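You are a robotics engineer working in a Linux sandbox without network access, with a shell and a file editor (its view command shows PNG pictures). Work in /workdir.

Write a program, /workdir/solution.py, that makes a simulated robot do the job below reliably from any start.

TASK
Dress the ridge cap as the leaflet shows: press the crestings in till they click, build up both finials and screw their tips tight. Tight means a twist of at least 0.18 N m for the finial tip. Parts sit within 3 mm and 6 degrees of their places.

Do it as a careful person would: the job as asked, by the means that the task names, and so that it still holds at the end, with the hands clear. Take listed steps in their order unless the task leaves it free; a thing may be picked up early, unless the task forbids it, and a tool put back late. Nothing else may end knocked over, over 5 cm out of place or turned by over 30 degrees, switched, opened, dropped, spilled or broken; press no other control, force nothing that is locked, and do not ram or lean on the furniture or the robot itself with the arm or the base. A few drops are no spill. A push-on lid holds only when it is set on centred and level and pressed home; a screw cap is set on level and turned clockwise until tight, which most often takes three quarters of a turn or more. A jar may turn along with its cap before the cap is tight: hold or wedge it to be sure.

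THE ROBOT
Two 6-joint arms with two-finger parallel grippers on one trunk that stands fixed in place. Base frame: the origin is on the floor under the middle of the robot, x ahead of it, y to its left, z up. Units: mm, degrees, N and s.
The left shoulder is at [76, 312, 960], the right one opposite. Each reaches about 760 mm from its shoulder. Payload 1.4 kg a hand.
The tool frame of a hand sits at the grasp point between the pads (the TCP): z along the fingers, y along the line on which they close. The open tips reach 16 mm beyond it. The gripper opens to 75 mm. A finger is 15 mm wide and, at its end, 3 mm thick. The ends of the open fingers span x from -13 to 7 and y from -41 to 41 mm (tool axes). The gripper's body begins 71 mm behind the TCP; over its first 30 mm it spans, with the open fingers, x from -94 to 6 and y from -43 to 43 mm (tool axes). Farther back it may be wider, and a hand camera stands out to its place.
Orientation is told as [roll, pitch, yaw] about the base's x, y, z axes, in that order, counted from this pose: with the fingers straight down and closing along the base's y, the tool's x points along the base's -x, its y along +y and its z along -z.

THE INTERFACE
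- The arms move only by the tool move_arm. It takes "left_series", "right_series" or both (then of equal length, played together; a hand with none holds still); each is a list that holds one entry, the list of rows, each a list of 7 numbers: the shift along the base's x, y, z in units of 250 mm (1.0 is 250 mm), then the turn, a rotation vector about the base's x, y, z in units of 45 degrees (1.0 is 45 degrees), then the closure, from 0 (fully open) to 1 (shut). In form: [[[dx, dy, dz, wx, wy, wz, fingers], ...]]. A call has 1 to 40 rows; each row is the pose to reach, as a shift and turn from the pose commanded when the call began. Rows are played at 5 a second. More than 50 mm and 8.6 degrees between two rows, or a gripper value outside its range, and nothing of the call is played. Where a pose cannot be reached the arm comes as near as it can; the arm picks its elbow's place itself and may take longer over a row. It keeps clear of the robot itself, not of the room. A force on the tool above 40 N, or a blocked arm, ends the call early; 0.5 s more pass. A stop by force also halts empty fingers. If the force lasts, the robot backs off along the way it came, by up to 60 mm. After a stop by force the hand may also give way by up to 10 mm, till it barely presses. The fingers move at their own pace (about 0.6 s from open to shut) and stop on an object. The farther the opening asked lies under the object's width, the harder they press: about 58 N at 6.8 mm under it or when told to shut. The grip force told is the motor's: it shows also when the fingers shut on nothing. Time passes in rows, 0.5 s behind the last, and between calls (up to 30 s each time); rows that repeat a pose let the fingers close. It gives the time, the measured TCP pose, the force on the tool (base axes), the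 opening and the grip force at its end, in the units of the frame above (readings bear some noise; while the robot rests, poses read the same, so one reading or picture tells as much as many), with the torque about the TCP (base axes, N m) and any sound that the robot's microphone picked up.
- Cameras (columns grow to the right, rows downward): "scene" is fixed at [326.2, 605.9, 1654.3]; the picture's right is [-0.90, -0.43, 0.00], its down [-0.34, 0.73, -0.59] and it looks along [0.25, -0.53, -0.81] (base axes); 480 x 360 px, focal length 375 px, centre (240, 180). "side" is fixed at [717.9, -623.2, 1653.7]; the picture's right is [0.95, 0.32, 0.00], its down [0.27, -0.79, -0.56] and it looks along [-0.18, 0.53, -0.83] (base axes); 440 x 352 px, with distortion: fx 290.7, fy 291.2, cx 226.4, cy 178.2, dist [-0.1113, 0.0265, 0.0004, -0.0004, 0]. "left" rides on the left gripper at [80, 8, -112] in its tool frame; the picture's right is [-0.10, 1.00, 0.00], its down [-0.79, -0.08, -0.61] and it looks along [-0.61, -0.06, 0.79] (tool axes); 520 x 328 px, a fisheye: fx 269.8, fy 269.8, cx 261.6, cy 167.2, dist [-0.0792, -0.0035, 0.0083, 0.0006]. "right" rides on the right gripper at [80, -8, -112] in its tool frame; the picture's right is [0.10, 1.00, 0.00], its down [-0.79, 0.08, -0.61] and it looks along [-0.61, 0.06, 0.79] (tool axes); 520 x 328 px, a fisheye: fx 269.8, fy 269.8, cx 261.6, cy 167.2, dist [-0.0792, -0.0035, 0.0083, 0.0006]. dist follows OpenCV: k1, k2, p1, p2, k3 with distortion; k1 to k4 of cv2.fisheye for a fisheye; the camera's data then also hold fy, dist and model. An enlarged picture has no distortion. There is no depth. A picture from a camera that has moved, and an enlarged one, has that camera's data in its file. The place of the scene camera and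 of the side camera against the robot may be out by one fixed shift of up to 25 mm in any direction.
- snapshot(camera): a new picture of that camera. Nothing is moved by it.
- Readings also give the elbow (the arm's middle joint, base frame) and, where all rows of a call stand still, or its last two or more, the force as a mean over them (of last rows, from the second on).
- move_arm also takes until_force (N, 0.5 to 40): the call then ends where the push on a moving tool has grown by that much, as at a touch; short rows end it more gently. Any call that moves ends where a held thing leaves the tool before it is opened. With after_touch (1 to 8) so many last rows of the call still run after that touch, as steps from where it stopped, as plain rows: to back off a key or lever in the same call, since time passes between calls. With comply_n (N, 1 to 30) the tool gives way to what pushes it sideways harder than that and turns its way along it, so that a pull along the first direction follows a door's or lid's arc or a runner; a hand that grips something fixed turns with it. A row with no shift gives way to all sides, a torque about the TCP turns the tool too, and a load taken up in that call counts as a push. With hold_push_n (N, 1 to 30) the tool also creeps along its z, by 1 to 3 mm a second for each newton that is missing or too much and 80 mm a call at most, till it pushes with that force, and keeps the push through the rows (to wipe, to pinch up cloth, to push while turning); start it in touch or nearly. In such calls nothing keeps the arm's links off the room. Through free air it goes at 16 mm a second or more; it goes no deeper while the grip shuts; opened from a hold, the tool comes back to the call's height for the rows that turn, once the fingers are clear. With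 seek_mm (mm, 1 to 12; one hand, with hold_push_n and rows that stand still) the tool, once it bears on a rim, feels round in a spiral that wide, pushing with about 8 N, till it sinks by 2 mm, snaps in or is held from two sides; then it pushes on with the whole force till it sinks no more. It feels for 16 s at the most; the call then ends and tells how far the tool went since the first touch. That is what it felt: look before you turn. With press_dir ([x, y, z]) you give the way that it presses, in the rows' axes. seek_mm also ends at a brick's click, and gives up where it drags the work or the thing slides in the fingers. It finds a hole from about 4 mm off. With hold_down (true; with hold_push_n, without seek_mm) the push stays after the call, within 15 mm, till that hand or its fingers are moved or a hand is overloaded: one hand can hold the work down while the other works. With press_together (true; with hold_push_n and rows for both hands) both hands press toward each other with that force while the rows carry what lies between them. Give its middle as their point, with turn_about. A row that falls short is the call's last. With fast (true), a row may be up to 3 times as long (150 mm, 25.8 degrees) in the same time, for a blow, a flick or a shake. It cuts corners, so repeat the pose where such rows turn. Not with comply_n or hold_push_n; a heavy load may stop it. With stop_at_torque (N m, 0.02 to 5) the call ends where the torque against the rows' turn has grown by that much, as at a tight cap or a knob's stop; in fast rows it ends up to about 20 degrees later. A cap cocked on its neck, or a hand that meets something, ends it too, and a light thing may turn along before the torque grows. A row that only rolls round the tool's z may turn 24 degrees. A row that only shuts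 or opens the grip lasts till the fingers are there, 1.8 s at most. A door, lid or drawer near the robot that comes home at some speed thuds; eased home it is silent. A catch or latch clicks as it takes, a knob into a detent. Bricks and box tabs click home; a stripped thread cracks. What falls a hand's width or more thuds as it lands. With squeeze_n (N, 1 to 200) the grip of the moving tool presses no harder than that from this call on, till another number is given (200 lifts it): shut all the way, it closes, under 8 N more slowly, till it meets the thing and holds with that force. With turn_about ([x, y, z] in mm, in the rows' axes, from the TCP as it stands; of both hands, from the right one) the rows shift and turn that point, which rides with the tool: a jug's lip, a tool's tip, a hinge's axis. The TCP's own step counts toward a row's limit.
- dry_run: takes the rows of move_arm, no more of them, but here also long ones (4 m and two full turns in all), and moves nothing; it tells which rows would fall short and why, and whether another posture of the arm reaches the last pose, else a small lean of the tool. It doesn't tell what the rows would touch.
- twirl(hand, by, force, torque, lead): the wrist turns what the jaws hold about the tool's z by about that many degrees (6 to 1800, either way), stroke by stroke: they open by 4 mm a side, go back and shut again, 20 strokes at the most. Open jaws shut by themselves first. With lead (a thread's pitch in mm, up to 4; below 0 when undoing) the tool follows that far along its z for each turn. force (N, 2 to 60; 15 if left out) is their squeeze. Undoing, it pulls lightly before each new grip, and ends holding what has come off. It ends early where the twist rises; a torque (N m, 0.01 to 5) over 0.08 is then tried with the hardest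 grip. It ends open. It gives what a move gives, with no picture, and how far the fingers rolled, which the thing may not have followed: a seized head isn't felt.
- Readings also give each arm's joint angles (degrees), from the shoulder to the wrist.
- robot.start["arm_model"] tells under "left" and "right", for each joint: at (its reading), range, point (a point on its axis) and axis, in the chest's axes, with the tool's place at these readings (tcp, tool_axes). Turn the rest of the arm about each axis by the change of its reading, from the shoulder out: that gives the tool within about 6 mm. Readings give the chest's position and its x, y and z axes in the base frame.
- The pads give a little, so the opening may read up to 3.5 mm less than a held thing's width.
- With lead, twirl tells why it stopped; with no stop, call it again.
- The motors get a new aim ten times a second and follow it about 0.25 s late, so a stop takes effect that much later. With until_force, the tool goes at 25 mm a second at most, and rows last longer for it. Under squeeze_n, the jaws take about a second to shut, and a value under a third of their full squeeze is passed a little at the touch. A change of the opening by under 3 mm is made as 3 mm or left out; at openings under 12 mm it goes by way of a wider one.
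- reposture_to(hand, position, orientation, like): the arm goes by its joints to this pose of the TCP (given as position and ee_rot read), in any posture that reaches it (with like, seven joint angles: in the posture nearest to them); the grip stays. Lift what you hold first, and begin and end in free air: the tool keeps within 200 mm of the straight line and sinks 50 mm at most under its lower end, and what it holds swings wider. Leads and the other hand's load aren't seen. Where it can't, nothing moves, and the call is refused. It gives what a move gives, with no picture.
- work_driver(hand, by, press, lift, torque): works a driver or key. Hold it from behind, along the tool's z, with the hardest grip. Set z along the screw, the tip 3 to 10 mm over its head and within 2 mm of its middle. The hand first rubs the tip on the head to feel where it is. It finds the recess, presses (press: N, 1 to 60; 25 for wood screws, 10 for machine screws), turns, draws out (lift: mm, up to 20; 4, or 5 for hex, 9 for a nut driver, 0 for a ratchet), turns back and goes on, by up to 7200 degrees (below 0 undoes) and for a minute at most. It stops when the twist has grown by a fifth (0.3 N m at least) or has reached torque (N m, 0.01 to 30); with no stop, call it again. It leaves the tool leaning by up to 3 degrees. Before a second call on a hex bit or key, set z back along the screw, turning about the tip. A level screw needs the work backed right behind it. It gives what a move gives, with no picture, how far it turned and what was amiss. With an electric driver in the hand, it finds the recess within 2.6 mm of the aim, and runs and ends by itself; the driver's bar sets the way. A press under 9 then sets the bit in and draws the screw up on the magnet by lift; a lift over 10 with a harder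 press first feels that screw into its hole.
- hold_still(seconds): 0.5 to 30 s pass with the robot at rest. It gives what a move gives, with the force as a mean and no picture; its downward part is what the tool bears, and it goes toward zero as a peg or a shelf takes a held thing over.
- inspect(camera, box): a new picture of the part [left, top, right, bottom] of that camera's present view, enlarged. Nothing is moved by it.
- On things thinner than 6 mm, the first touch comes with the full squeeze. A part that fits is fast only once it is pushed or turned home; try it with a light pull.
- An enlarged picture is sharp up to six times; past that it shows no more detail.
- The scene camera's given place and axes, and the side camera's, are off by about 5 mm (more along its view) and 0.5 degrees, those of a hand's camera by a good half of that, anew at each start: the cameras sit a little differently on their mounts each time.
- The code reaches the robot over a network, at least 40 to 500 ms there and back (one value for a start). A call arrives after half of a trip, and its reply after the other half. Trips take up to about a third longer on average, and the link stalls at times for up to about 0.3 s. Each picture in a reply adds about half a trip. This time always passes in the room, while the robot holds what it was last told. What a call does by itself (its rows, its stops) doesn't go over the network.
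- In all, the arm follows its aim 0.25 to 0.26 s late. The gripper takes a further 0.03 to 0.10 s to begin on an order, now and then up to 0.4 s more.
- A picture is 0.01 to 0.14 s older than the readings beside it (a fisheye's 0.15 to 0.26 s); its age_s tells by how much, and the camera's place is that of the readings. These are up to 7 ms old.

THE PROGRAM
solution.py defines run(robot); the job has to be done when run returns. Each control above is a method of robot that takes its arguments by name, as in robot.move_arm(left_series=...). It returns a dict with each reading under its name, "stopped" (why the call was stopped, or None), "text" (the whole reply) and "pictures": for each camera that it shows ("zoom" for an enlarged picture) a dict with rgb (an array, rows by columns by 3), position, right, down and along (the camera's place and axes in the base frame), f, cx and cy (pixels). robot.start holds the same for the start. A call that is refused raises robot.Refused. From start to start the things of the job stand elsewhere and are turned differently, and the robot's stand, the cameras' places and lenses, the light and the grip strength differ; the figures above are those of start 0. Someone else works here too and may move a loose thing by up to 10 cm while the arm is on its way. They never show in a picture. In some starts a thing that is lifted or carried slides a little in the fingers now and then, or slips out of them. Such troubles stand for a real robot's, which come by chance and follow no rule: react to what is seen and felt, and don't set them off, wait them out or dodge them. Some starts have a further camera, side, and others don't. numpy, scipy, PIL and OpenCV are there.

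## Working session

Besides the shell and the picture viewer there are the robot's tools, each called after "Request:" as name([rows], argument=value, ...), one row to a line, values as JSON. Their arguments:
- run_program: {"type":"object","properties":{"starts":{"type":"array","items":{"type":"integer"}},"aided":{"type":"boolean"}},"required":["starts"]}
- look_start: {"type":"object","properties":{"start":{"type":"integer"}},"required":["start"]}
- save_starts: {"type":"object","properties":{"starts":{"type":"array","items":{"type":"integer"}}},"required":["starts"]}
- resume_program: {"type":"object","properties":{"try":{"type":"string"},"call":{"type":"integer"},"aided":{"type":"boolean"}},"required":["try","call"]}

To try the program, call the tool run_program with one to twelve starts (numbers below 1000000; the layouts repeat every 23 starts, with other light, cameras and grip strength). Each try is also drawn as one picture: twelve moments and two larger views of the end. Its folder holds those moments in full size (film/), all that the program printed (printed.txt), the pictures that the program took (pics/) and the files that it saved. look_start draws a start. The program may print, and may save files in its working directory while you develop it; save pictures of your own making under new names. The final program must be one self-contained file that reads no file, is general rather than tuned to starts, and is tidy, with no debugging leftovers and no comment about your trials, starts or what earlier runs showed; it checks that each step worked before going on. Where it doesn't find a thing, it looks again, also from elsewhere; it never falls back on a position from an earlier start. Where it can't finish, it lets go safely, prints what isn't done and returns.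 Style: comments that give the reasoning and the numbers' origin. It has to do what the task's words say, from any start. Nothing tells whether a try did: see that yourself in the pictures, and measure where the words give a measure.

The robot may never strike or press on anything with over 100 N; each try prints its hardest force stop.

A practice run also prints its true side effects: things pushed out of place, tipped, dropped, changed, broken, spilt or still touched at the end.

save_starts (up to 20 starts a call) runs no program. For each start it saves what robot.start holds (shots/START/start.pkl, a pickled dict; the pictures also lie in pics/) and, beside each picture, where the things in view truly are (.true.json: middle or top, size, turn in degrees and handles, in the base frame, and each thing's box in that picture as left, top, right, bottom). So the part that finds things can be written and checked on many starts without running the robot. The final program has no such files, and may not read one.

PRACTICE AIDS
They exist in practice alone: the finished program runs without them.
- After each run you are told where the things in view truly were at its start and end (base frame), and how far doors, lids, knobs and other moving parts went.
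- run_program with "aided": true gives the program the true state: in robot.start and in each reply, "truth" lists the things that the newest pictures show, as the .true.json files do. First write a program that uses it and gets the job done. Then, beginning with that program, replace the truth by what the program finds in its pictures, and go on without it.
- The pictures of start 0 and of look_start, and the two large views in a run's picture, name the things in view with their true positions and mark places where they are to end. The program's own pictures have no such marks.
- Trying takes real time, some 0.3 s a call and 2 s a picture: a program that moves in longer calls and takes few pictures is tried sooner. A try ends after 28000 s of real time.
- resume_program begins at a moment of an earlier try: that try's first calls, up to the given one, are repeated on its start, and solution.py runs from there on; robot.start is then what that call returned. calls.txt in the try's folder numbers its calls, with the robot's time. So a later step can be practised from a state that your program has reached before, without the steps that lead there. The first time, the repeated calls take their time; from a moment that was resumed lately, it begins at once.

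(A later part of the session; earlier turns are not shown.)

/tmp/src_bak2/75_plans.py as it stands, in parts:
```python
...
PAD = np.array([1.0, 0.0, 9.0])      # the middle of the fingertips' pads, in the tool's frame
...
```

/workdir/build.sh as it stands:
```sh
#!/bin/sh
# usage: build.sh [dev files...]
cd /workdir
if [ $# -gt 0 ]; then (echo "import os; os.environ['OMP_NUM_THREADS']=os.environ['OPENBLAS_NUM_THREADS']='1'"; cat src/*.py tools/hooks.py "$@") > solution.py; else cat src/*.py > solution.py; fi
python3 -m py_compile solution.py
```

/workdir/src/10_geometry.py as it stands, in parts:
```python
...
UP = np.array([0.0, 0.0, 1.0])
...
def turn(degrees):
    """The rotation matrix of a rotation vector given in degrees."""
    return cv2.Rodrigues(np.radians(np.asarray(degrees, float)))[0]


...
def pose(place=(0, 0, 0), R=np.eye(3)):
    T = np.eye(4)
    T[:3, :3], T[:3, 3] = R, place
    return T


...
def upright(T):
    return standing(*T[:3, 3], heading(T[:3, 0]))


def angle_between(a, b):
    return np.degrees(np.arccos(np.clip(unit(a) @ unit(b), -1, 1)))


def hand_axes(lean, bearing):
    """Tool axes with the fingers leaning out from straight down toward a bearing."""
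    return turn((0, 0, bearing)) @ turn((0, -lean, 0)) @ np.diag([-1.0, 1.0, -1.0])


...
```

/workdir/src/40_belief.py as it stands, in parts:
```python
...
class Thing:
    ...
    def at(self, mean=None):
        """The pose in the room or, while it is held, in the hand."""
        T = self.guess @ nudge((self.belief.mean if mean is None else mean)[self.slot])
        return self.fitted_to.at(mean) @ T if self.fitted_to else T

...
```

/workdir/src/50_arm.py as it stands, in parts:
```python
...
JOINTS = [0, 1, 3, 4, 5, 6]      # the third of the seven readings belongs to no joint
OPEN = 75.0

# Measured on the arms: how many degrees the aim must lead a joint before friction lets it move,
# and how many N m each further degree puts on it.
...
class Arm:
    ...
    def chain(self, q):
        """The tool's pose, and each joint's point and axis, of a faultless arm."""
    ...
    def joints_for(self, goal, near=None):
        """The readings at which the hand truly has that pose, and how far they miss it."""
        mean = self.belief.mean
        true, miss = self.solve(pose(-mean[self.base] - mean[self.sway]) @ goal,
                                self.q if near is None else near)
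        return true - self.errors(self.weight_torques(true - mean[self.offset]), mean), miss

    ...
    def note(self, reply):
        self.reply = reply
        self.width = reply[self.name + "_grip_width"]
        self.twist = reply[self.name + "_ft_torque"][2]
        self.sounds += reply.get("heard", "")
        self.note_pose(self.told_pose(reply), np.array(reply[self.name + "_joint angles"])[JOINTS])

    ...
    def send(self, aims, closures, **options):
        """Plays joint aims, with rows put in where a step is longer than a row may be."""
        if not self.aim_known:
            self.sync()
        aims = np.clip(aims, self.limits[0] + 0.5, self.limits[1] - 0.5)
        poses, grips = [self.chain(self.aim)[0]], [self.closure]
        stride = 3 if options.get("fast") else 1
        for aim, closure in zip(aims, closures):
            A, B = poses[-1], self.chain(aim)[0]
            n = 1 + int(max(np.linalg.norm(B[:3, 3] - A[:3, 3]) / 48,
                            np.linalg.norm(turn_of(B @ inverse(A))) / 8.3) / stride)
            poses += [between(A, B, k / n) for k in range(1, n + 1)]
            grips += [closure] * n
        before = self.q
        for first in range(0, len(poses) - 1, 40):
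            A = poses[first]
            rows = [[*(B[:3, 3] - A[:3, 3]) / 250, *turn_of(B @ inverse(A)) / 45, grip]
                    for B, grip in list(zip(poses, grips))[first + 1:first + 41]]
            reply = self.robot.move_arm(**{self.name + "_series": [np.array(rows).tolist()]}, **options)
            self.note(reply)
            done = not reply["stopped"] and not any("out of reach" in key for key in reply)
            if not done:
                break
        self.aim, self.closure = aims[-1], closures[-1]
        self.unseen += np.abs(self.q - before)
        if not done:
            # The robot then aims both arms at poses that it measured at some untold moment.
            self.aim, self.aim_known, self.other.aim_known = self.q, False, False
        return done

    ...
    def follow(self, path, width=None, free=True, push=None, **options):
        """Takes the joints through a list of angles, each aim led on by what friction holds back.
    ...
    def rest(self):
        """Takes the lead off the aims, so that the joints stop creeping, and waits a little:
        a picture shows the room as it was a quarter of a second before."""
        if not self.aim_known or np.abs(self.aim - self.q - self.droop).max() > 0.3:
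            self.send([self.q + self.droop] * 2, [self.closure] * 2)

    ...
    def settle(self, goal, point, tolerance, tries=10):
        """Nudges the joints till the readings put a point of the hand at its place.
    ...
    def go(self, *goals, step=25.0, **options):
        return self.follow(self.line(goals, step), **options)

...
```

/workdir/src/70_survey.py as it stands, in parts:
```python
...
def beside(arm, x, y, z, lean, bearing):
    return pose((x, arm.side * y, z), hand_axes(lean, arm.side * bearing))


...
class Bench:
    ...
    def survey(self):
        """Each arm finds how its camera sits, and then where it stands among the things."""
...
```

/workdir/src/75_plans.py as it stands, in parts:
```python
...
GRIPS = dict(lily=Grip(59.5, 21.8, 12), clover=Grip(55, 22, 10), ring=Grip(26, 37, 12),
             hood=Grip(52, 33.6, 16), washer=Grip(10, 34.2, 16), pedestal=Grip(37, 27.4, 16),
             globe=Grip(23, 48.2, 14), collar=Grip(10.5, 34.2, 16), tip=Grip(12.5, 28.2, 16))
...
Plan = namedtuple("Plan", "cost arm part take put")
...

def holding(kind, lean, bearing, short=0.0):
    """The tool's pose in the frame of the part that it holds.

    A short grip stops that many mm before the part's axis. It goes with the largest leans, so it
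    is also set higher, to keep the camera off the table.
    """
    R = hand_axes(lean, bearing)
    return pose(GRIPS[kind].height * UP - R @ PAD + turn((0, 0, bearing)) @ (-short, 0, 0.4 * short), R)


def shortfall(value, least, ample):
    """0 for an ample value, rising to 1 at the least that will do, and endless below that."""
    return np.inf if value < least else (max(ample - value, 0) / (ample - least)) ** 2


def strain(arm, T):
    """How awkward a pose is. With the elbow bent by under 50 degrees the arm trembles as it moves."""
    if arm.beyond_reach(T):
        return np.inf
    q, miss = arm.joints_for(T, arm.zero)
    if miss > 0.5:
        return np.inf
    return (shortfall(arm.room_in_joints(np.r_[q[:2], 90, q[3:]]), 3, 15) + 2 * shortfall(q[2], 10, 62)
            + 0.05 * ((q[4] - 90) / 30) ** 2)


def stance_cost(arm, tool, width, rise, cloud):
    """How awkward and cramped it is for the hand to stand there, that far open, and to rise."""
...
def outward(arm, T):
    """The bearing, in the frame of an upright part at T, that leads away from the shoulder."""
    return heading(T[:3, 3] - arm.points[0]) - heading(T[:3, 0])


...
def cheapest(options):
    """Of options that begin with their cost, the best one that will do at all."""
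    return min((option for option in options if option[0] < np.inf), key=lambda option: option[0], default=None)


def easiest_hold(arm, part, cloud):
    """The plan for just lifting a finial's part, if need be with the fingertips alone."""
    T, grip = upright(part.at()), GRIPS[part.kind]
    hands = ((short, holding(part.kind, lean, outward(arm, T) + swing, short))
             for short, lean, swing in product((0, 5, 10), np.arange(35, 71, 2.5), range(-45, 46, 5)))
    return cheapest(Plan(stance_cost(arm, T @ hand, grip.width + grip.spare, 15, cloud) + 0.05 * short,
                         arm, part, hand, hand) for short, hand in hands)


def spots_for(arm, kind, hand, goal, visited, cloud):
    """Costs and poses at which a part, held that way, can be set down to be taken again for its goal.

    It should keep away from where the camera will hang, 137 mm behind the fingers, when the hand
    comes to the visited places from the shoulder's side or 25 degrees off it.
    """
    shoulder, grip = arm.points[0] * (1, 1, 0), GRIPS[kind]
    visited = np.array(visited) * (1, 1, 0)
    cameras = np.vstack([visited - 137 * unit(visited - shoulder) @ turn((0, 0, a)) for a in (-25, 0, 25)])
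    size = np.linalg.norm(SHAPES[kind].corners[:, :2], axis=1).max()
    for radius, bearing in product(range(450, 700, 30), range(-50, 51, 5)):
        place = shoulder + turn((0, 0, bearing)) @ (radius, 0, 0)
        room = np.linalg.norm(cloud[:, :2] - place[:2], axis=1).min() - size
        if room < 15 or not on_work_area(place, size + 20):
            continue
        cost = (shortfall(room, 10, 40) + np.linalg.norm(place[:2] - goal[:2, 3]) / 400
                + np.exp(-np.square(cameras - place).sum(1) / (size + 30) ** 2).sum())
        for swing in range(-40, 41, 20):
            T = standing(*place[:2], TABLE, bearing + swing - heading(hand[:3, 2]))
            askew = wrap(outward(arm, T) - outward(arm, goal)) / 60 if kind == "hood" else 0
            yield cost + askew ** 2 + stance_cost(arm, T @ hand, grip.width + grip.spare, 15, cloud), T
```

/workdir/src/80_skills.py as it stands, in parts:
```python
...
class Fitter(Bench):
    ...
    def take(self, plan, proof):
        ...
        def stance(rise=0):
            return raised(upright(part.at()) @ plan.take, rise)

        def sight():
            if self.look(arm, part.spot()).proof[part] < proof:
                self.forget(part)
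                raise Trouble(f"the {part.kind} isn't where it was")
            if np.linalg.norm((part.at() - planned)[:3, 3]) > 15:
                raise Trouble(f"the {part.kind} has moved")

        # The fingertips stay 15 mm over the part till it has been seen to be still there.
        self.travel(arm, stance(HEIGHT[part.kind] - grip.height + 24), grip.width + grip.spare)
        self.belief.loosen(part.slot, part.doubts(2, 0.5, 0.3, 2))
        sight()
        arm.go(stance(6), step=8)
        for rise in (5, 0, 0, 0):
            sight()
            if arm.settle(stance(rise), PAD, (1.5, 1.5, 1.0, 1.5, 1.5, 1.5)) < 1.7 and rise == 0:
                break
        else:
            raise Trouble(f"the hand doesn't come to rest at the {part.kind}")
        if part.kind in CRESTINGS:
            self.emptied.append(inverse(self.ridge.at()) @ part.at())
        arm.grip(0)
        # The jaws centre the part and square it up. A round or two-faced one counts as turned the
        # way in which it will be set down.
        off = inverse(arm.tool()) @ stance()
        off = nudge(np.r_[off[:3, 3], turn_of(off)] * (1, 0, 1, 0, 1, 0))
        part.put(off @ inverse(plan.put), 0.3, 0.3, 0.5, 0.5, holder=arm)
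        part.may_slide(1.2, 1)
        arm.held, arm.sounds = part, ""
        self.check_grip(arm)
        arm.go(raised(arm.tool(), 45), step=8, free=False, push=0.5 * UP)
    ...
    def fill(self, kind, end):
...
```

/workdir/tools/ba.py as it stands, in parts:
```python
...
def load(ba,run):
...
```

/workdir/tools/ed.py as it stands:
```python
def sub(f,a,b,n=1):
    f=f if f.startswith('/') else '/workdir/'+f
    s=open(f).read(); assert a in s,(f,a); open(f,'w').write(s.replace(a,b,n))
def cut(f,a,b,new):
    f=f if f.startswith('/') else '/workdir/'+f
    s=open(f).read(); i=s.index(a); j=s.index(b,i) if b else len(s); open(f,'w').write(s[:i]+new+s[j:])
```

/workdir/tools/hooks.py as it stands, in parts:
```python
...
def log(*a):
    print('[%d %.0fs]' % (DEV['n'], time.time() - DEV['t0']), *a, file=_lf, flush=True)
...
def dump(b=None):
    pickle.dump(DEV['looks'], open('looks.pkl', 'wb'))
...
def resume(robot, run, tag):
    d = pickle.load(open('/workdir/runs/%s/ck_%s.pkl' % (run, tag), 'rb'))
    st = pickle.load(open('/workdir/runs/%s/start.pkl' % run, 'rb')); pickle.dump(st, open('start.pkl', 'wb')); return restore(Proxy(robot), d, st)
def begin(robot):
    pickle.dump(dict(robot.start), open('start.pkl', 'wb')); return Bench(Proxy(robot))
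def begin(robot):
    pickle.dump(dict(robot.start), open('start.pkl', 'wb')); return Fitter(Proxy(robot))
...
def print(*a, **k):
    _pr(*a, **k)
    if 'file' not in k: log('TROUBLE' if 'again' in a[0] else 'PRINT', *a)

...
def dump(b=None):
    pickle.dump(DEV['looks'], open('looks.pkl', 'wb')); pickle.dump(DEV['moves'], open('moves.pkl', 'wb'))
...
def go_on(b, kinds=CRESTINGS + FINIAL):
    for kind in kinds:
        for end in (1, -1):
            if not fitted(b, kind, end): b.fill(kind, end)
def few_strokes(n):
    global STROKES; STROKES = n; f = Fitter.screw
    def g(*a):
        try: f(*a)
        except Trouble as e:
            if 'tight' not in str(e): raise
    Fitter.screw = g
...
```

```bash
cd /workdir && W=220 ./L 036
```

```text
== runs/036_start4
[4 6s] start [ 761.3 -449.9 882.5] lean 68.7 [-12.35 66.78 49.24 -4.71 88.62 -0.42] [-12.3, 66.9, 0.0, 49.0, -4.6, 88.7, -0.4] []
[5 6s] sync [ 761.4 -450.7 883.8] lean 68.8 [-12.39 66.72 49.14 -4.66 88.68 -0.47] [-12.4, 66.7, 0.0, 49.1, -4.7, 88.7, -0.5] []
[6 7s] raw 4 [ 764.6 -451.4 891.4] lean 69.7 [-12.39 66.87 47.84 -4.41 88.68 -0.48] [-12.4, 66.9, 0.0, 47.7, -4.3, 88.7, -0.5] []
[7 8s] raw 8 [ 769.5 -452.5 898.1] lean 70.2 [-12.39 68.12 44.25 -2.57 88.67 -0.47] [-12.4, 68.2, 0.0, 44.1, -2.5, 88.7, -0.5] []
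[8 9s] raw 12 [ 773.9 -453.4 897.6] lean 70.2 [-12.38 70.17 40.29 -0.66 88.68 -0.47] [-12.4, 70.1, 0.0, 40.4, -0.7, 88.7, -0.5] []
[9 10s] raw 16 [ 777. -453.8 897.1] lean 70.2 [-12.36 71.79 37.18 0.84 88.71 -0.46] [-12.4, 71.9, 0.0, 36.8, 1.1, 88.7, -0.5] []
[10 11s] raw 20 [ 782.3 -454.9 899.2] lean 70.5 [-12.35 74.71 31.08 3.71 88.71 -0.45] [-12.4, 75.0, 0.0, 30.5, 4.0, 88.7, -0.5] []
[11 12s] raw 24 [ 790.6 -456.7 913.7] lean 72.4 [-12.35 80.16 18.39 9.06 88.7 -0.47] [-12.4, 80.5, 0.0, 17.6, 9.6, 88.7, -0.5] []
[12 13s] EXTRA {'right hand out of reach, approached as far as the arm can': 'row 1 (row 1: the arm is stretched; short by 4.0 mm and 0.0 degrees)'}
[12 13s] raw 28 [ 790.1 -456.5 912.3] lean 72.2 [-12.34 79.71 19.45 8.65 88.71 -0.47] [-12.4, 80.5, 0.0, 17.7, 9.6, 88.7, -0.5] ['right hand out of reach, approached as far as the arm can']
[13 13s] EXTRA {'right hand out of reach, approached as far as the arm can': 'row 1 (row 1: the arm is stretched; short by 3.0 mm and 0.0 degrees)'}
[13 13s] raw 32 [ 786.41 -456. 890.6 ] lean 69.7 [-12.37 81.2 19.24 9.87 88.7 -0.48] [-12.4, 81.6, 0.0, 18.5, 10.2, 88.7, -0.5] ['right hand out of reach, approached as far as the arm can']
[14 14s] EXTRA {'right hand out of reach, approached as far as the arm can': 'row 1 (row 1: the arm is stretched; short by 4.0 mm and 0.0 degrees)'}
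[14 14s] raw 36 [ 787.6 -456.1 899.2] lean 70.4 [-12.36 81.5 17.26 10.84 88.71 -0.46] [-12.4, 81.5, 0.0, 17.2, 10.9, 88.7, -0.5] ['right hand out of reach, approached as far as the arm can']
[15 15s] EXTRA {'right hand out of reach, approached as far as the arm can': 'row 1 (row 1: the arm is stretched; short by 4.0 mm and 0.0 degrees)'}
[15 15s] raw 40 [ 787.69 -456.1 899.2 ] lean 70.4 [-12.35 81.83 16.6 11.18 88.71 -0.46] [-12.4, 81.5, 0.0, 17.2, 10.9, 88.7, -0.5] ['right hand out of reach, approached as far as the arm can']
[16 15s] EXTRA {'right hand out of reach, approached as far as the arm can': 'row 1 (row 1: the arm is stretched; short by 4.0 mm and 0.0 degrees)'}
[16 15s] raw 44 [ 787.68 -456. 899.3 ] lean 70.4 [-12.34 81.71 16.81 11.08 88.72 -0.45] [-12.4, 81.5, 0.0, 17.2, 10.9, 88.7, -0.5] ['right hand out of reach, approached as far as the arm can']
[17 16s] EXTRA {'right hand out of reach, approached as far as the arm can': 'row 1 (row 1: the arm is stretched; short by 4.0 mm and 0.0 degrees)'}
[17 16s] raw 48 [ 787.68 -456. 899.3 ] lean 70.4 [-12.34 81.71 16.81 11.08 88.72 -0.45] [-12.4, 81.5, 0.0, 17.2, 10.9, 88.7, -0.5] ['right hand out of reach, approached as far as the arm can']
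[18 17s] EXTRA {'right hand out of reach, approached as far as the arm can': 'row 1 (row 1: the arm is stretched; short by 4.0 mm and 0.0 degrees)'}
[18 17s] raw 52 [ 787.79 -456. 899.3 ] lean 70.4 [-12.34 82.24 15.74 11.62 88.72 -0.45] [-12.4, 81.5, 0.0, 17.1, 10.9, 88.7, -0.5] ['right hand out of reach, approached as far as the arm can']
[19 17s] EXTRA {'right hand out of reach, approached as far as the arm can': 'row 1 (row 1: the arm is stretched; short by 4.0 mm and 0.0 degrees)'}
[19 17s] raw 56 [ 787.79 -456. 899.3 ] lean 70.4 [-12.34 82.24 15.74 11.62 88.72 -0.45] [-12.4, 81.5, 0.0, 17.1, 10.9, 88.7, -0.5] ['right hand out of reach, approached as far as the arm can']
[21 19s] back [ 759. -449.5 871.2] lean 67.6 [-12.21 67.43 49.65 -4.68 89.25 -0.39] [-12.2, 67.5, 0.0, 49.5, -4.6, 89.2, -0.4] []
[22 20s] repost 25 [ 781.07 -454.28 872.76] [ 784.9 -455.8 891.5] lean 69.9 [-12.27 78.28 25.13 6.69 89.18 -0.41] [-12.3, 78.4, 0.0, 25.0, 6.8, 89.1, -0.4] []
[23 20s] repost 20 [ 786.64 -456.18 891.62] [ 786.8 -457. 900.3] lean 70.6 [-12.35 79.31 21.64 8.46 89.1 -0.42] [-12.4, 79.6, 0.0, 20.9, 8.9, 89.1, -0.4] []
[24 21s] repost 15 [ 787.97 -457.26 900.36] [ 788.7 -458.1 913.2] lean 72.0 [-12.39 78.7 21.13 8.17 89.16 -0.43] [-12.4, 80.1, 0.0, 18.2, 9.8, 89.1, -0.5] []
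[25 22s] repost 10 [ 789.49 -458.27 913.17] [ 792.51 -459.2 937.5 ] lean 74.7 [-12.44 79.02 17.27 9.02 89. -0.46] [-12.5, 79.5, 0.0, 16.2, 9.6, 89.1, -0.5] []
[26 23s] repost 5 [ 791.32 -458.94 937.15] [ 788. -458.1 905.1] lean 71.0 [-12.42 80.99 17.47 10.54 89.04 -0.5 ] [-12.4, 80.9, 0.0, 17.5, 10.5, 89.1, -0.5] []
[27 23s] repost 1 [ 785.2 -457.48 904.53] [ 784.9 -457.5 897.2] lean 70.5 [-12.41 77.33 26.28 5.9 89.15 -0.44] [-12.4, 77.4, 0.0, 26.2, 5.9, 89.1, -0.5] []
```

```bash
cd /workdir && PYTHONPATH=tools python3 - <<'E'
from ed import *
cut('src/75_plans.py','def holding(kind','def shortfall','''def holding(kind, lean, bearing, short=0, higher=0):
    """The tool's pose in the frame of the part that it holds, or that many mm short of and over it."""
    R = hand_axes(lean, bearing)
    return pose(GRIPS[kind].height * UP - R @ PAD + turn((0, 0, bearing)) @ (-short, 0, higher), R)


''')
cut('src/75_plans.py','def easiest_hold','def spots_for','''def easiest_hold(arm, part, cloud):
    """The plan for just lifting a finial's part.

    A higher grip lets the hand lean farther out before its camera meets the table. A short one is
    the last resort: the pads end 6 mm past their middle, and their ends squeeze a round part away.
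    """
    T, grip = upright(part.at()), GRIPS[part.kind]
    for short in (0, 2, 4, 6):
        hands = ((higher, holding(part.kind, lean, outward(arm, T) + swing, short, higher))
                 for higher, leans in ((0, np.arange(35, 68, 2.5)), (2, (67, 68, 69)), (4, (69, 70, 71)))
                 for lean, swing in product(leans, range(-45, 46, 5)))
        plan = cheapest(Plan(stance_cost(arm, T @ hand, grip.width + grip.spare, 15, cloud) + 0.05 * higher,
                             arm, part, hand, hand) for higher, hand in hands)
        if plan:
            return plan
    return None


''')
sub('src/75_plans.py','2 * shortfall(q[2], 10, 62)','2 * shortfall(q[2], STRAIGHTEST + 0.5, 62)')
sub('src/50_arm.py','OPEN = 75.0\n','OPEN = 75.0\nSTRAIGHTEST = 17.5               # the robot never aims an elbow straighter than this\n')
sub('src/50_arm.py','''self.limits[0] + 0.5, self.limits[1] - 0.5)
''','''self.limits[0] + 0.5, self.limits[1] - 0.5)
        aims[:, 2] = np.maximum(aims[:, 2], STRAIGHTEST)
''')
sub('src/80_skills.py','''        for rise in (5, 0, 0, 0):
            sight()
            if arm.settle(stance(rise), PAD, (1.5, 1.5, 1.0, 1.5, 1.5, 1.5)) < 1.7 and rise == 0:
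''','''        for rise in (5, 0, 0, 0):
            sight()
            if arm.settle(stance(rise), PAD, (1.5, 1.5, 1.0, 1.5, 1.5, 1.5)) < 1.7 and rise == 0:
''')
sub('src/80_skills.py','''        arm.grip(0)
        # The jaws centre''','''        # At full stretch the pads may hardly get past the part's axis, so they press gently.
        arm.grip(0, squeeze_n=20 if arm.q[2] < 28 else 200)
        # The jaws centre''')
E
cat > tools/x2.py <<'E'
few_strokes(3)
def run(robot):
  try:
    b = resume(robot, '035_start4', 'hood1'); go_on(b, ('hood',))
  except Exception: log(traceback.format_exc())
  finally: dump()
E
./build.sh tools/x2.py; grep CHECKP runs/035_start4/log.txt | head -9; grep -E "PLAN hood|TAKEN hood|settle" runs/035_start4/log.txt | grep -A3 "PLAN hood left" | cut -c1-200;  python3 /tmp/pl.py 4/0
```

```text
[72 99s] CHECKPOINT survey 72
[117 164s] CHECKPOINT lily1 117
[171 244s] CHECKPOINT lily-1 171
[218 313s] CHECKPOINT clover1 218
[266 381s] CHECKPOINT clover-1 266
[308 443s] CHECKPOINT ring1 308
[351 507s] CHECKPOINT ring-1 351
[421 614s] CHECKPOINT hood1 421
[453 648s] CHECKPOINT trouble453 453
[358 521s] PLAN hood left 2.07 lean 65.0 [786.99 242.24 740.01] bearing -5
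[372 537s]   settle [-2.25 -0.74 -6.2  -0.02  0.2  -0.32] -> [0.01 1.11 0.28 0.25 0.28 0.48] tries 6 J3 36
[382 546s]   settle [-0.74  1.4  -5.49  0.25  0.45  0.5 ] -> [ 1.42 -0.23  0.24  0.17  0.52 -0.01] tries 7 J3 38
[387 553s] TAKEN hood w 32.4 in-hand off [ 0.5  -1.76 -0.12] [ 0.94 -0.24  0.58] TRUE [788.0, 263.0, 798.0] yaw 75.0 tilt 1 z [769.0, 827.0] err [ 1.32 -5.33 -0.86]
4/0 50s hor:5.6/71 SHIFT(803,-446>747,-360 c3.2) hor:1.9/60
```

```bash
cd /workdir && cat > tools/x2.py <<'E'
def run(robot):
  try:
    b = begin(robot); b.survey(); b.fill('hood', -1)
  except Exception: log(traceback.format_exc())
  finally: dump()
E
./build.sh tools/x2.py
```

```text
(no output)
```

Request:
run_program(starts=[4,9], aided=true)

```text
start 4: the program ran to its end; ended at 169 s after 127 calls; force stops 0; side effects: none; picture: runs/037_start4/film.png
truly, at the start (base frame, mm): end hood middle [792.0, 262.0, 767.0], turned 76.0 degrees; weather washer middle [474.0, 231.0, 744.0], turned 71.0 degrees; finial pedestal middle [576.0, 282.0, 758.0], turned 81.0 degrees; finial globe middle [639.0, 364.0, 762.0], turned 103.0 degrees; finial collar middle [459.0, 306.0, 746.0], turned 58.0 degrees; end hood middle [811.0, -459.0, 767.0], turned -58.0 degrees; weather washer middle [555.0, -495.0, 744.0], turned -68.0 degrees; finial pedestal middle [460.0, -403.0, 758.0], turned -82.0 degrees; finial globe middle [635.0, -377.0, 762.0], turned -66.0 degrees; finial collar middle [509.0, -331.0, 746.0], turned -54.0 degrees; lily cresting middle [479.0, 89.0, 793.0], turned -70.0 degrees; clover cresting middle [504.0, 22.0, 783.0], turned -70.0 degrees; ring cresting middle [455.0, 157.0, 774.0], turned -70.0 degrees; finial tip middle [560.0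, 399.0, 779.0], turned -99.0 degrees; lily cresting middle [504.0, -229.0, 793.0], turned -80.0 degrees; clover cresting middle [478.0, -87.0, 783.0], turned -80.0 degrees
truly, at the end (base frame, mm): end hood middle [792.0, 262.0, 767.0], turned 76.0 degrees; weather washer middle [474.0, 231.0, 744.0], turned 71.0 degrees; finial pedestal middle [576.0, 282.0, 758.0], turned 81.0 degrees; finial globe middle [639.0, 364.0, 762.0], turned 103.0 degrees; finial collar middle [459.0, 306.0, 746.0], turned 58.0 degrees; end hood middle [811.0, -459.0, 767.0], turned -58.0 degrees; weather washer middle [555.0, -495.0, 744.0], turned -68.0 degrees; finial pedestal middle [460.0, -403.0, 758.0], turned -82.0 degrees; finial globe middle [635.0, -377.0, 762.0], turned -66.0 degrees; finial collar middle [509.0, -331.0, 746.0], turned -54.0 degrees; lily cresting middle [479.0, 89.0, 793.0], turned -70.0 degrees; clover cresting middle [504.0, 22.0, 783.0], turned -70.0 degrees; ring cresting middle [455.0, 157.0, 774.0], turned -70.0 degrees; finial tip middle [560.0, 399.0, 779.0], turned -99.0 degrees; lily cresting middle [504.0, -229.0, 793.0], turned -80.0 degrees; clover cresting middle [478.0, -87.0, 783.0], turned -80.0 degrees
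Trying again: the hand doesn't come to rest at the hood.
Trying again: the hood can't be reached.
Trying again: the hood can't be reached.
Trying again: the hood can't be reached.

start 9: the program ran to its end; ended at 240 s after 177 calls; force stops 0; side effects: none; picture: runs/037_start9/film.png
truly, at the start (base frame, mm): end hood middle [718.0, 359.0, 767.0], turned 87.0 degrees; weather washer middle [468.0, 210.0, 744.0], turned 58.0 degrees; finial pedestal middle [551.0, 127.0, 758.0], turned 101.0 degrees; finial globe middle [570.0, 368.0, 762.0], turned 111.0 degrees; finial collar middle [527.0, 241.0, 746.0], turned 83.0 degrees; end hood middle [799.0, -425.0, 767.0], turned -110.0 degrees; weather washer middle [618.0, -515.0, 744.0], turned -121.0 degrees; finial pedestal middle [459.0, -445.0, 758.0], turned -93.0 degrees; finial globe middle [558.0, -332.0, 762.0], turned -123.0 degrees; finial collar middle [585.0, -400.0, 746.0], turned -86.0 degrees; lily cresting middle [474.0, 64.0, 793.0], turned -94.0 degrees; clover cresting middle [470.0, -8.0, 783.0], turned -94.0 degrees; ring cresting middle [479.0, 136.0, 774.0], turned -94.0 degrees; finial tip middle [458.0, 376.0, 779.0], turned -88.0 degrees; lily cresting middle [471.0, -228.0, 793.0], turned -115.0 degrees; clover cresting middle [533.0, -98.0, 783.0], turned -115.0 degrees
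truly, at the end (base frame, mm): end hood middle [718.0, 359.0, 767.0], turned 87.0 degrees; weather washer middle [468.0, 210.0, 744.0], turned 58.0 degrees; finial pedestal middle [551.0, 127.0, 758.0], turned 101.0 degrees; finial globe middle [570.0, 368.0, 762.0], turned 111.0 degrees; finial collar middle [527.0, 241.0, 746.0], turned 83.0 degrees; end hood middle [803.0, -426.0, 767.0], turned -114.0 degrees; weather washer middle [618.0, -515.0, 744.0], turned -121.0 degrees; finial pedestal middle [459.0, -445.0, 758.0], turned -93.0 degrees; finial globe middle [556.0, -331.0, 762.0], turned -124.0 degrees; finial collar middle [526.0, -398.0, 746.0], turned -66.0 degrees; lily cresting middle [474.0, 64.0, 793.0], turned -94.0 degrees; clover cresting middle [470.0, -8.0, 783.0], turned -94.0 degrees; ring cresting middle [479.0, 136.0, 774.0], turned -94.0 degrees; finial tip middle [458.0, 376.0, 779.0], turned -88.0 degrees; lily cresting middle [471.0, -228.0, 793.0], turned -115.0 degrees; clover cresting middle [533.0, -98.0, 783.0], turned -115.0 degrees
Trying again: the hood isn't where it was.
Trying again: the hood isn't where it was.
Trying again: the hand doesn't come to rest at the hood.
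Trying again: the hood can't be reached.
```

```bash
cd /workdir && W=190 ./E 037 "TROUBLE|Error|thud|EXTRA|INHAND|MOVED|PLAN|TAKEN|SETDOWN|FITTED|settle|SURVEYED|LOWER" 30
```

```text
== runs/037_start4
[69 99s] SURVEYED missing []
[69 103s] PLAN hood right 5.63 lean 71 [ 796.3 -453.43 740.41] bearing -12
[87 124s] settle [ 6.37 3.01 10.74 -0.2 -1.36 0.12] -> [-0.66 0.64 -0.3 0.19 2.07 -0.23] tries 10 J3 21
[100 136s] settle [ 5.22 0.28 -6.45 0.22 2.25 -0.11] -> [ -4.7 1.13 -31.95 1.05 7.09 -0.7 ] tries 10 J3 17
[113 148s] settle [ -0.8 -1.66 -12.24 0.37 4.89 -0.93] -> [ -0.6 0.18 -11.79 0.92 5.43 -0.23] tries 10 J3 20
[126 159s] settle [ -0.69 1.19 -12.95 0.99 5.54 -0.15] -> [ -1.36 0.05 -13.73 0.94 5.51 -0.5 ] tries 10 J3 17
[126 159s] TROUBLE Trying again: the hand doesn't come to rest at the hood.
[127 175s] TROUBLE Trying again: the hood can't be reached.
[127 192s] TROUBLE Trying again: the hood can't be reached.
[127 211s] TROUBLE Trying again: the hood can't be reached.
== runs/037_start9
[63 82s] SURVEYED missing []
[63 89s] PLAN hood right 5.13 lean 70 [ 799.11 -414.02 739.64] bearing -4
[67 98s] TROUBLE Trying again: the hood isn't where it was.
[73 119s] PLAN hood right 4.49 lean 70 [ 798.97 -412.65 739.75] bearing -4
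[91 141s] settle [14.69 -2.31 11.3 -0.21 -1.45 -0.06] -> [ -4.9 0.98 -28.19 0.96 6.15 0.8 ] tries 10 J3 15
[104 149s] settle [ 1.79 1.44 -3.82 0.41 2.93 0.98] -> [-0.83 0.57 -8.75 0.6 4.57 0.43] tries 10 J3 19
[107 152s] TROUBLE Trying again: the hood isn't where it was.
[108 154s] EXTRA {'stopped in row 13 (right hand)': 'the arm was blocked (hand on something outside); the commanded pose is now the measured one'}
[108 154s] MOVED finial collar [ 526. -398. 746.] yaw -66 tilt 0
[117 178s] PLAN hood right 5.01 lean 71 [ 799.8 -411.78 739.97] bearing -4
[122 190s] EXTRA {'stopped in row 6 (right hand)': 'the arm was blocked (hand on something outside); the commanded pose is now the measured one'}
[123 191s] MOVED end hood [ 803. -426. 767.] yaw -114 tilt 0
[136 201s] settle [16.62 -3.52 11.26 -0.56 -1.87 -2.84] -> [ 2.26 0.25 -6.92 0.88 5.35 0.18] tries 10 J3 17
[149 212s] settle [ 2.48 2.89 -15.15 1.04 5.98 0.19] -> [ 0.01 0.19 -17.75 0.98 7.73 0.32] tries 10 J3 21
[155 218s] EXTRA {'stopped in row 2 (right hand)': 'the arm was blocked (hand on something outside); the commanded pose is now the measured one'}
[163 224s] settle [ 0.19 0.11 -20.46 0.9 8.13 0.08] -> [ -0.6 -0.1 -16.73 0.78 7.39 0.66] tries 11 J3 14
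[176 234s] settle [ -1.28 1.08 -20.75 0.78 8.18 0.61] -> [ -0.14 0.48 -18.64 1.13 8.04 0.38] tries 10 J3 22
[176 234s] TROUBLE Trying again: the hand doesn't come to rest at the hood.
[177 258s] TROUBLE Trying again: the hood can't be reached.
```

```bash
cd /workdir && python3 - <<'E'
import pickle,numpy as np
np.set_printoptions(precision=1,suppress=True,linewidth=200)
for r,lo,hi in (('037_start4',69,114),('037_start9',63,70)):
  M=pickle.load(open(f'/workdir/runs/{r}/moves.pkl','rb'))
  for m in M:
    T=m['tool']
    if lo<m['n']<hi: print(m['n'],m['by'][:4],T[:3,3],'cam',(T@[80,-8,-112,1])[:3],'lean %.1f'%np.degrees(np.arccos(-T[2,2])),m['q'][1:4],(m['aims'][-1]-m['q'])[1:4],m['F'])
E
ls runs/037_start4/film runs/037_start9/film
```

```text
70 foll [ 785.4 -449.1  817.1] cam [ 653.7 -430.2  780.7] lean 69.8 [90.6 17.8  2.8] [-2.3  4.9 -2.9] [1.1, 0.1, 0.5]
71 rest [ 787.5 -452.4  830.7] cam [ 656.8 -433.1  791.1] lean 71.2 [88.4 20.3  1.1] [ 1.8 -2.1  1.4] [-2.2, 0.3, 0.2]
74 foll [ 781.2 -452.2  790.5] cam [ 649.4 -431.   756. ] lean 68.9 [93.6 16.6  1.4] [ 1.8 -4.4  1.2] [0.5, 0.2, 6.5]
75 rest [ 782.  -453.9  794.3] cam [ 650.5 -433.   758.5] lean 69.5 [92.3 18.9 -0.2] [ 1.2 -2.1  1.4] [-1.0, 0.1, 4.1]
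78 foll [ 787.5 -452.5  802.2] cam [ 657.7 -432.4  760.5] lean 72.1 [92.6 18.4 -2.6] [ 0.2 -0.9 -0.7] [0.7, -0.6, -0.6]
79 foll [ 788.  -452.2  801.5] cam [ 658.3 -432.2  759.3] lean 72.3 [92.9 18.1 -3. ] [-0.5 -0.8  0.3] [0.2, -1.8, 1.8]
80 foll [ 787.9 -452.   802.1] cam [ 658.3 -432.8  759.1] lean 72.6 [91.4 21.4 -5.1] [ 1.4 -5.2  4.3] [2.1, -1.2, 0.3]
81 foll [ 788.1 -450.7  802.1] cam [ 658.4 -432.1  759.2] lean 72.6 [91.4 21.4 -5. ] [-0.1 -2.3  2.7] [1.8, -1.0, -1.0]
82 foll [ 787.9 -450.1  801.6] cam [ 658.2 -430.   759.3] lean 72.3 [91.7 20.6 -4.2] [-0.5 -1.9  2.4] [0.4, -0.8, -0.7]
83 foll [ 787.8 -450.7  801.7] cam [ 658.  -431.3  759.6] lean 72.3 [92.  20.  -3.7] [-0.4 -2.2  2.9] [0.1, -0.5, 0.4]
84 foll [ 786.5 -451.1  804.4] cam [ 656.  -430.7  764.5] lean 71.3 [91.9 18.8 -1.4] [-0.  -1.6  1.1] [1.5, -0.6, -0.1]
85 foll [ 785.7 -449.9  799.3] cam [ 655.2 -430.5  759.3] lean 71.4 [90.9 22.  -3.7] [ 0.8 -3.5  1. ] [1.3, 0.6, 0.8]
86 foll [ 788.5 -451.7  804.9] cam [ 659.3 -431.8  761.3] lean 72.9 [91.  21.9 -5.4] [-0.2 -0.2 -0.5] [0.8, -0.2, -0.7]
87 foll [ 788.9 -450.9  804.6] cam [ 659.6 -431.4  760.9] lean 72.9 [91.4 21.  -5. ] [-0.6  0.6  0.2] [-0.8, 0.1, -0.1]
88 rest [ 789.2 -451.5  805.2] cam [ 660.  -431.7  761.2] lean 73.1 [91.6 20.8 -4.9] [-0.3 -0.1  0.5] [0.5, -0.1, 0.1]
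91 foll [ 786.5 -450.7  801.8] cam [ 657.3 -431.2  757.7] lean 73.1 [89.4 26.  -7.8] [  7.3 -12.9   4.2] [-3.8, 0.3, 8.6]
92 foll [ 791.  -451.2  809.9] cam [ 663.3 -432.5  761.2] lean 75.2 [90.  24.6 -9.3] [ 4.8 -6.5  2.1] [-1.6, -0.1, 1.3]
93 foll [ 791.1 -452.2  806.9] cam [ 663.4 -433.7  758.1] lean 75.2 [91.1 23.2 -8.9] [ 4.9 -6.6  3.8] [-2.9, 1.6, 5.0]
94 foll [ 793.6 -451.9  814.1] cam [ 666.2 -432.7  764.8] lean 75.4 [93.  17.8 -5.5] [ 3.8 -2.1  1.3] [-4.6, 1.2, 8.3]
95 foll [ 790.7 -451.6  799.6] cam [ 662.3 -432.5  753.1] lean 74.2 [95.2 15.4 -4.2] [ 2.2  1.6 -2.8] [-5.5, 0.1, 10.6]
96 foll [ 795.1 -452.9  818.8] cam [ 668.4 -434.1  767.8] lean 76.2 [93.3 16.7 -5.6] [ 2.4 -2.1  1.8] [-0.9, -0.8, 5.0]
97 foll [ 790.7 -451.8  804.1] cam [ 662.2 -433.   757.9] lean 74.0 [93.8 17.1 -4.5] [ 3.6 -1.3 -0.6] [-3.0, 0.4, 8.8]
98 foll [ 794.7 -451.8  814.1] cam [ 667.8 -433.6  763.6] lean 76.0 [94.7 14.8 -4.8] [ 3.2  1.5 -2.3] [-4.4, 0.5, 10.5]
99 foll [ 785.6 -450.7  778.1] cam [ 655.9 -431.7  735.3] lean 72.6 [95.9 17.7 -5.5] [ 3.1 -3.7  1. ] [-1.0, 0.1, 9.1]
100 foll [ 798.6 -453.7  830.9] cam [ 673.5 -436.   775.5] lean 78.1 [92.6 17.2 -7.4] [ 3.9 -5.   5. ] [0.7, -0.8, 6.3]
101 rest [ 793.6 -451.8  810.3] cam [ 666.4 -433.5  760.5] lean 75.6 [93.6 17.7 -6.4] [-0.3 -1.4 -0.6] [0.0, -0.2, 0.8]
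104 foll [ 795.  -451.9  810.5] cam [ 669.  -433.3  757.8] lean 77.0 [92.7 20.6 -9.5] [ 2.  -2.   4.2] [2.8, 0.4, 3.6]
105 foll [ 795.9 -452.1  813.4] cam [ 670.3 -433.4  759.8] lean 77.4 [92.7 20.3 -9.6] [ 0.7 -0.6  5. ] [1.9, 0.7, 1.8]
106 foll [ 794.8 -452.3  811.2] cam [ 668.3 -434.   759.5] lean 76.5 [93.2 19.  -8. ] [0.2 0.3 4.2] [1.6, 0.3, 2.9]
107 foll [ 794.9 -452.1  811.3] cam [ 668.5 -433.5  759.3] lean 76.6 [93.  19.5 -8.2] [0.8 1.3 1.1] [0.1, -0.8, 2.6]
108 foll [ 794.9 -451.3  810.8] cam [ 668.3 -433.1  759.2] lean 76.5 [93.  19.5 -8.3] [0.7 2.1 0.8] [0.1, -0.7, 2.2]
109 foll [ 794.4 -452.8  810.5] cam [ 668.1 -433.3  758.9] lean 76.5 [92.9 19.7 -8.4] [0.7 2.2 1. ] [-0.4, -0.5, 3.9]
110 foll [ 794.1 -451.7  809.5] cam [ 667.3 -432.9  758.9] lean 76.0 [93.1 19.2 -7.6] [0.5 3.1 0. ] [-0.2, 0.2, 6.3]
111 foll [ 794.2 -452.7  810.6] cam [ 667.7 -433.4  759.2] lean 76.4 [92.6 20.2 -8.4] [1.1 1.6 1.6] [0.9, -1.0, 7.4]
112 foll [ 794.1 -451.6  810.4] cam [ 667.6 -432.9  759.1] lean 76.4 [92.2 21.1 -8.9] [1.1 1.9 1.4] [1.3, -1.0, 4.8]
113 foll [ 794.2 -452.4  810.3] cam [ 667.7 -433.2  758.9] lean 76.4 [92.6 20.3 -8.6] [0.3 3.6 0.5] [0.5, 0.0, 4.3]
64 foll [ 784.6 -412.7  810.7] cam [ 650.5 -411.7  778.5] lean 68.0 [88.6 22.5  2.8] [-0.3  0.2 -0.7] [-1.6, 0.0, -0.2]
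65 rest [ 786.8 -415.9  811.5] cam [ 653.1 -414.3  777.9] lean 68.6 [91.7 16.4  5.2] [-3.4  6.4 -2.7] [0.7, -0.3, 0.3]
68 foll [ 468.  -148.9 1005.4] cam [ 353.  -157.1 1080.9] lean 21.2 [31.3 59.6 71. ] [ 0.5 -0.9  0.4] [-2.6, -1.3, -2.0]
69 rest [ 467.9 -149.5 1005.4] cam [ 352.9 -158.1 1080.9] lean 21.2 [31.3 59.7 71.1] [-0.3  0.1 -0.3] [0.5, 0.7, -0.4]
runs/037_start4/film:
00_0s.png
01_11s.png
02_28s.png
03_39s.png
04_56s.png
05_67s.png
06_85s.png
07_101s.png
08_119s.png
09_133s.png
10_156s.png
11_169s.png

runs/037_start9/film:
00_0s.png
01_18s.png
02_31s.png
03_49s.png
04_60s.png
05_91s.png
06_112s.png
07_133s.png
08_151s.png
09_194s.png
10_216s.png
11_240s.png
```

View /workdir/runs/037_start9/film.png

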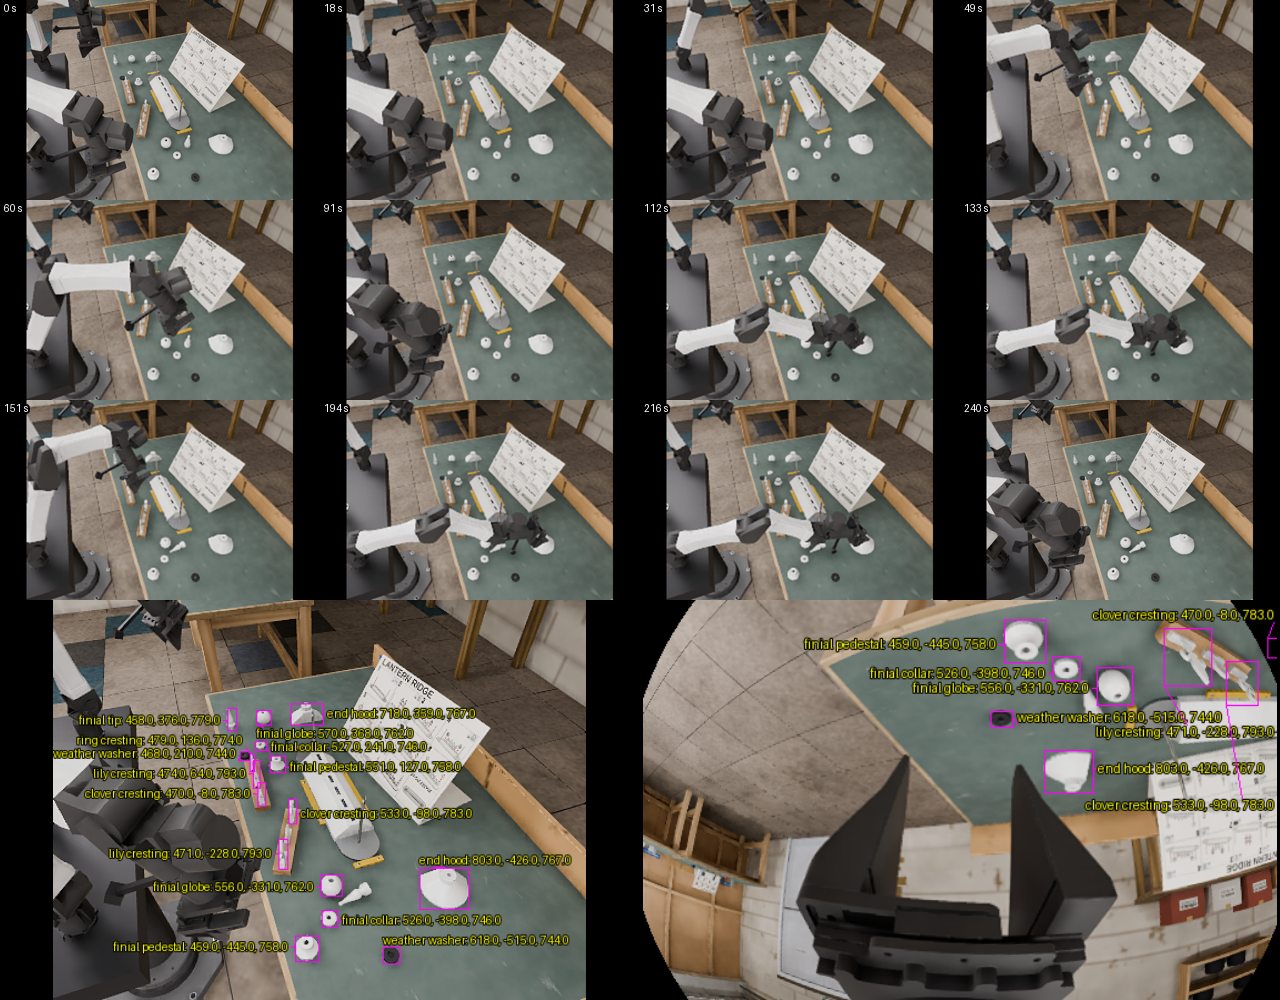

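```bash
cd /workdir && cat > tools/x2.py <<'E'
def run(robot):
  try:
    b = begin(robot); a = b.arms[1]; R = a.robot
    def P(x, z=830, lean=68): return pose((x, -450, z), hand_axes(lean, -11))
    a.go(beside(a, 600, 450, 1000, 60, 11)); a.go(P(740, 900)); a.go(P(750, 880))
    def show(tag): log(tag, a.chain(a.q)[0][:3, 3], 'lean %.1f' % angle_between(a.chain(a.q)[0][:3, 2], -UP), a.q[1:4], (a.aim - a.q)[1:4], 't', a.reply['t'])
    def watch_(tag, n):
        show(tag)
        for k in range(n): a.note(R.hold_still(seconds=0.5)); show('    ')
    def to(j3, rate, z=880):
        xs = np.arange(740, 800, .1); best = min(xs[::5], key=lambda x: abs(a.joints_for(P(x, z))[0][2] - j3) + 100 * (a.joints_for(P(x, z))[1] > .5)); q = a.joints_for(P(best, z))[0]
        n = 1 + int(np.abs(q - a.q).max() / rate); a.follow([a.q + (q - a.q) * k / n for k in range(1, n + 1)], free=False); return q
    for j3, rate in ((35, 1), (26, 1), (20, 1)):
        q = to(j3, rate); watch_('to %d goal %s' % (j3, a.chain(q)[0][:3, 3]), 3); a.rest(); watch_('rest', 2)
    for j, d in ((1, .5), (1, .5), (1, -.5), (3, 1), (3, -1), (0, .3)):
        q = a.q.copy(); q[j] += d; a.follow([q], free=False); watch_('J%d %.1f' % (j + 1, d), 2)
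    q = to(45, 1); watch_('back', 2)
    q = to(20, 4); watch_('fast', 6)
  except Exception: log(traceback.format_exc())
E
./build.sh tools/x2.py
```

```text
(no output)
```

Request:
run_program(starts=[9], aided=true)

```text
start 9: the program ran to its end; ended at 83 s after 53 calls; force stops 0; side effects: none; picture: runs/038_start9/film.png
truly, at the start (base frame, mm): end hood middle [718.0, 359.0, 767.0], turned 87.0 degrees; weather washer middle [468.0, 210.0, 744.0], turned 58.0 degrees; finial pedestal middle [551.0, 127.0, 758.0], turned 101.0 degrees; finial globe middle [570.0, 368.0, 762.0], turned 111.0 degrees; finial collar middle [527.0, 241.0, 746.0], turned 83.0 degrees; end hood middle [799.0, -425.0, 767.0], turned -110.0 degrees; weather washer middle [618.0, -515.0, 744.0], turned -121.0 degrees; finial pedestal middle [459.0, -445.0, 758.0], turned -93.0 degrees; finial globe middle [558.0, -332.0, 762.0], turned -123.0 degrees; finial collar middle [585.0, -400.0, 746.0], turned -86.0 degrees; lily cresting middle [474.0, 64.0, 793.0], turned -94.0 degrees; clover cresting middle [470.0, -8.0, 783.0], turned -94.0 degrees; ring cresting middle [479.0, 136.0, 774.0], turned -94.0 degrees; finial tip middle [458.0, 376.0, 779.0], turned -88.0 degrees; lily cresting middle [471.0, -228.0, 793.0], turned -115.0 degrees; clover cresting middle [533.0, -98.0, 783.0], turned -115.0 degrees
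truly, at the end (base frame, mm): end hood middle [718.0, 359.0, 767.0], turned 87.0 degrees; weather washer middle [468.0, 210.0, 744.0], turned 58.0 degrees; finial pedestal middle [551.0, 127.0, 758.0], turned 101.0 degrees; finial globe middle [570.0, 368.0, 762.0], turned 111.0 degrees; finial collar middle [527.0, 241.0, 746.0], turned 83.0 degrees; end hood middle [799.0, -425.0, 767.0], turned -110.0 degrees; weather washer middle [618.0, -515.0, 744.0], turned -121.0 degrees; finial pedestal middle [459.0, -445.0, 758.0], turned -93.0 degrees; finial globe middle [558.0, -332.0, 762.0], turned -123.0 degrees; finial collar middle [585.0, -400.0, 746.0], turned -86.0 degrees; lily cresting middle [474.0, 64.0, 793.0], turned -94.0 degrees; clover cresting middle [470.0, -8.0, 783.0], turned -94.0 degrees; ring cresting middle [479.0, 136.0, 774.0], turned -94.0 degrees; finial tip middle [458.0, 376.0, 779.0], turned -88.0 degrees; lily cresting middle [471.0, -228.0, 793.0], turned -115.0 degrees; clover cresting middle [533.0, -98.0, 783.0], turned -115.0 degrees
```

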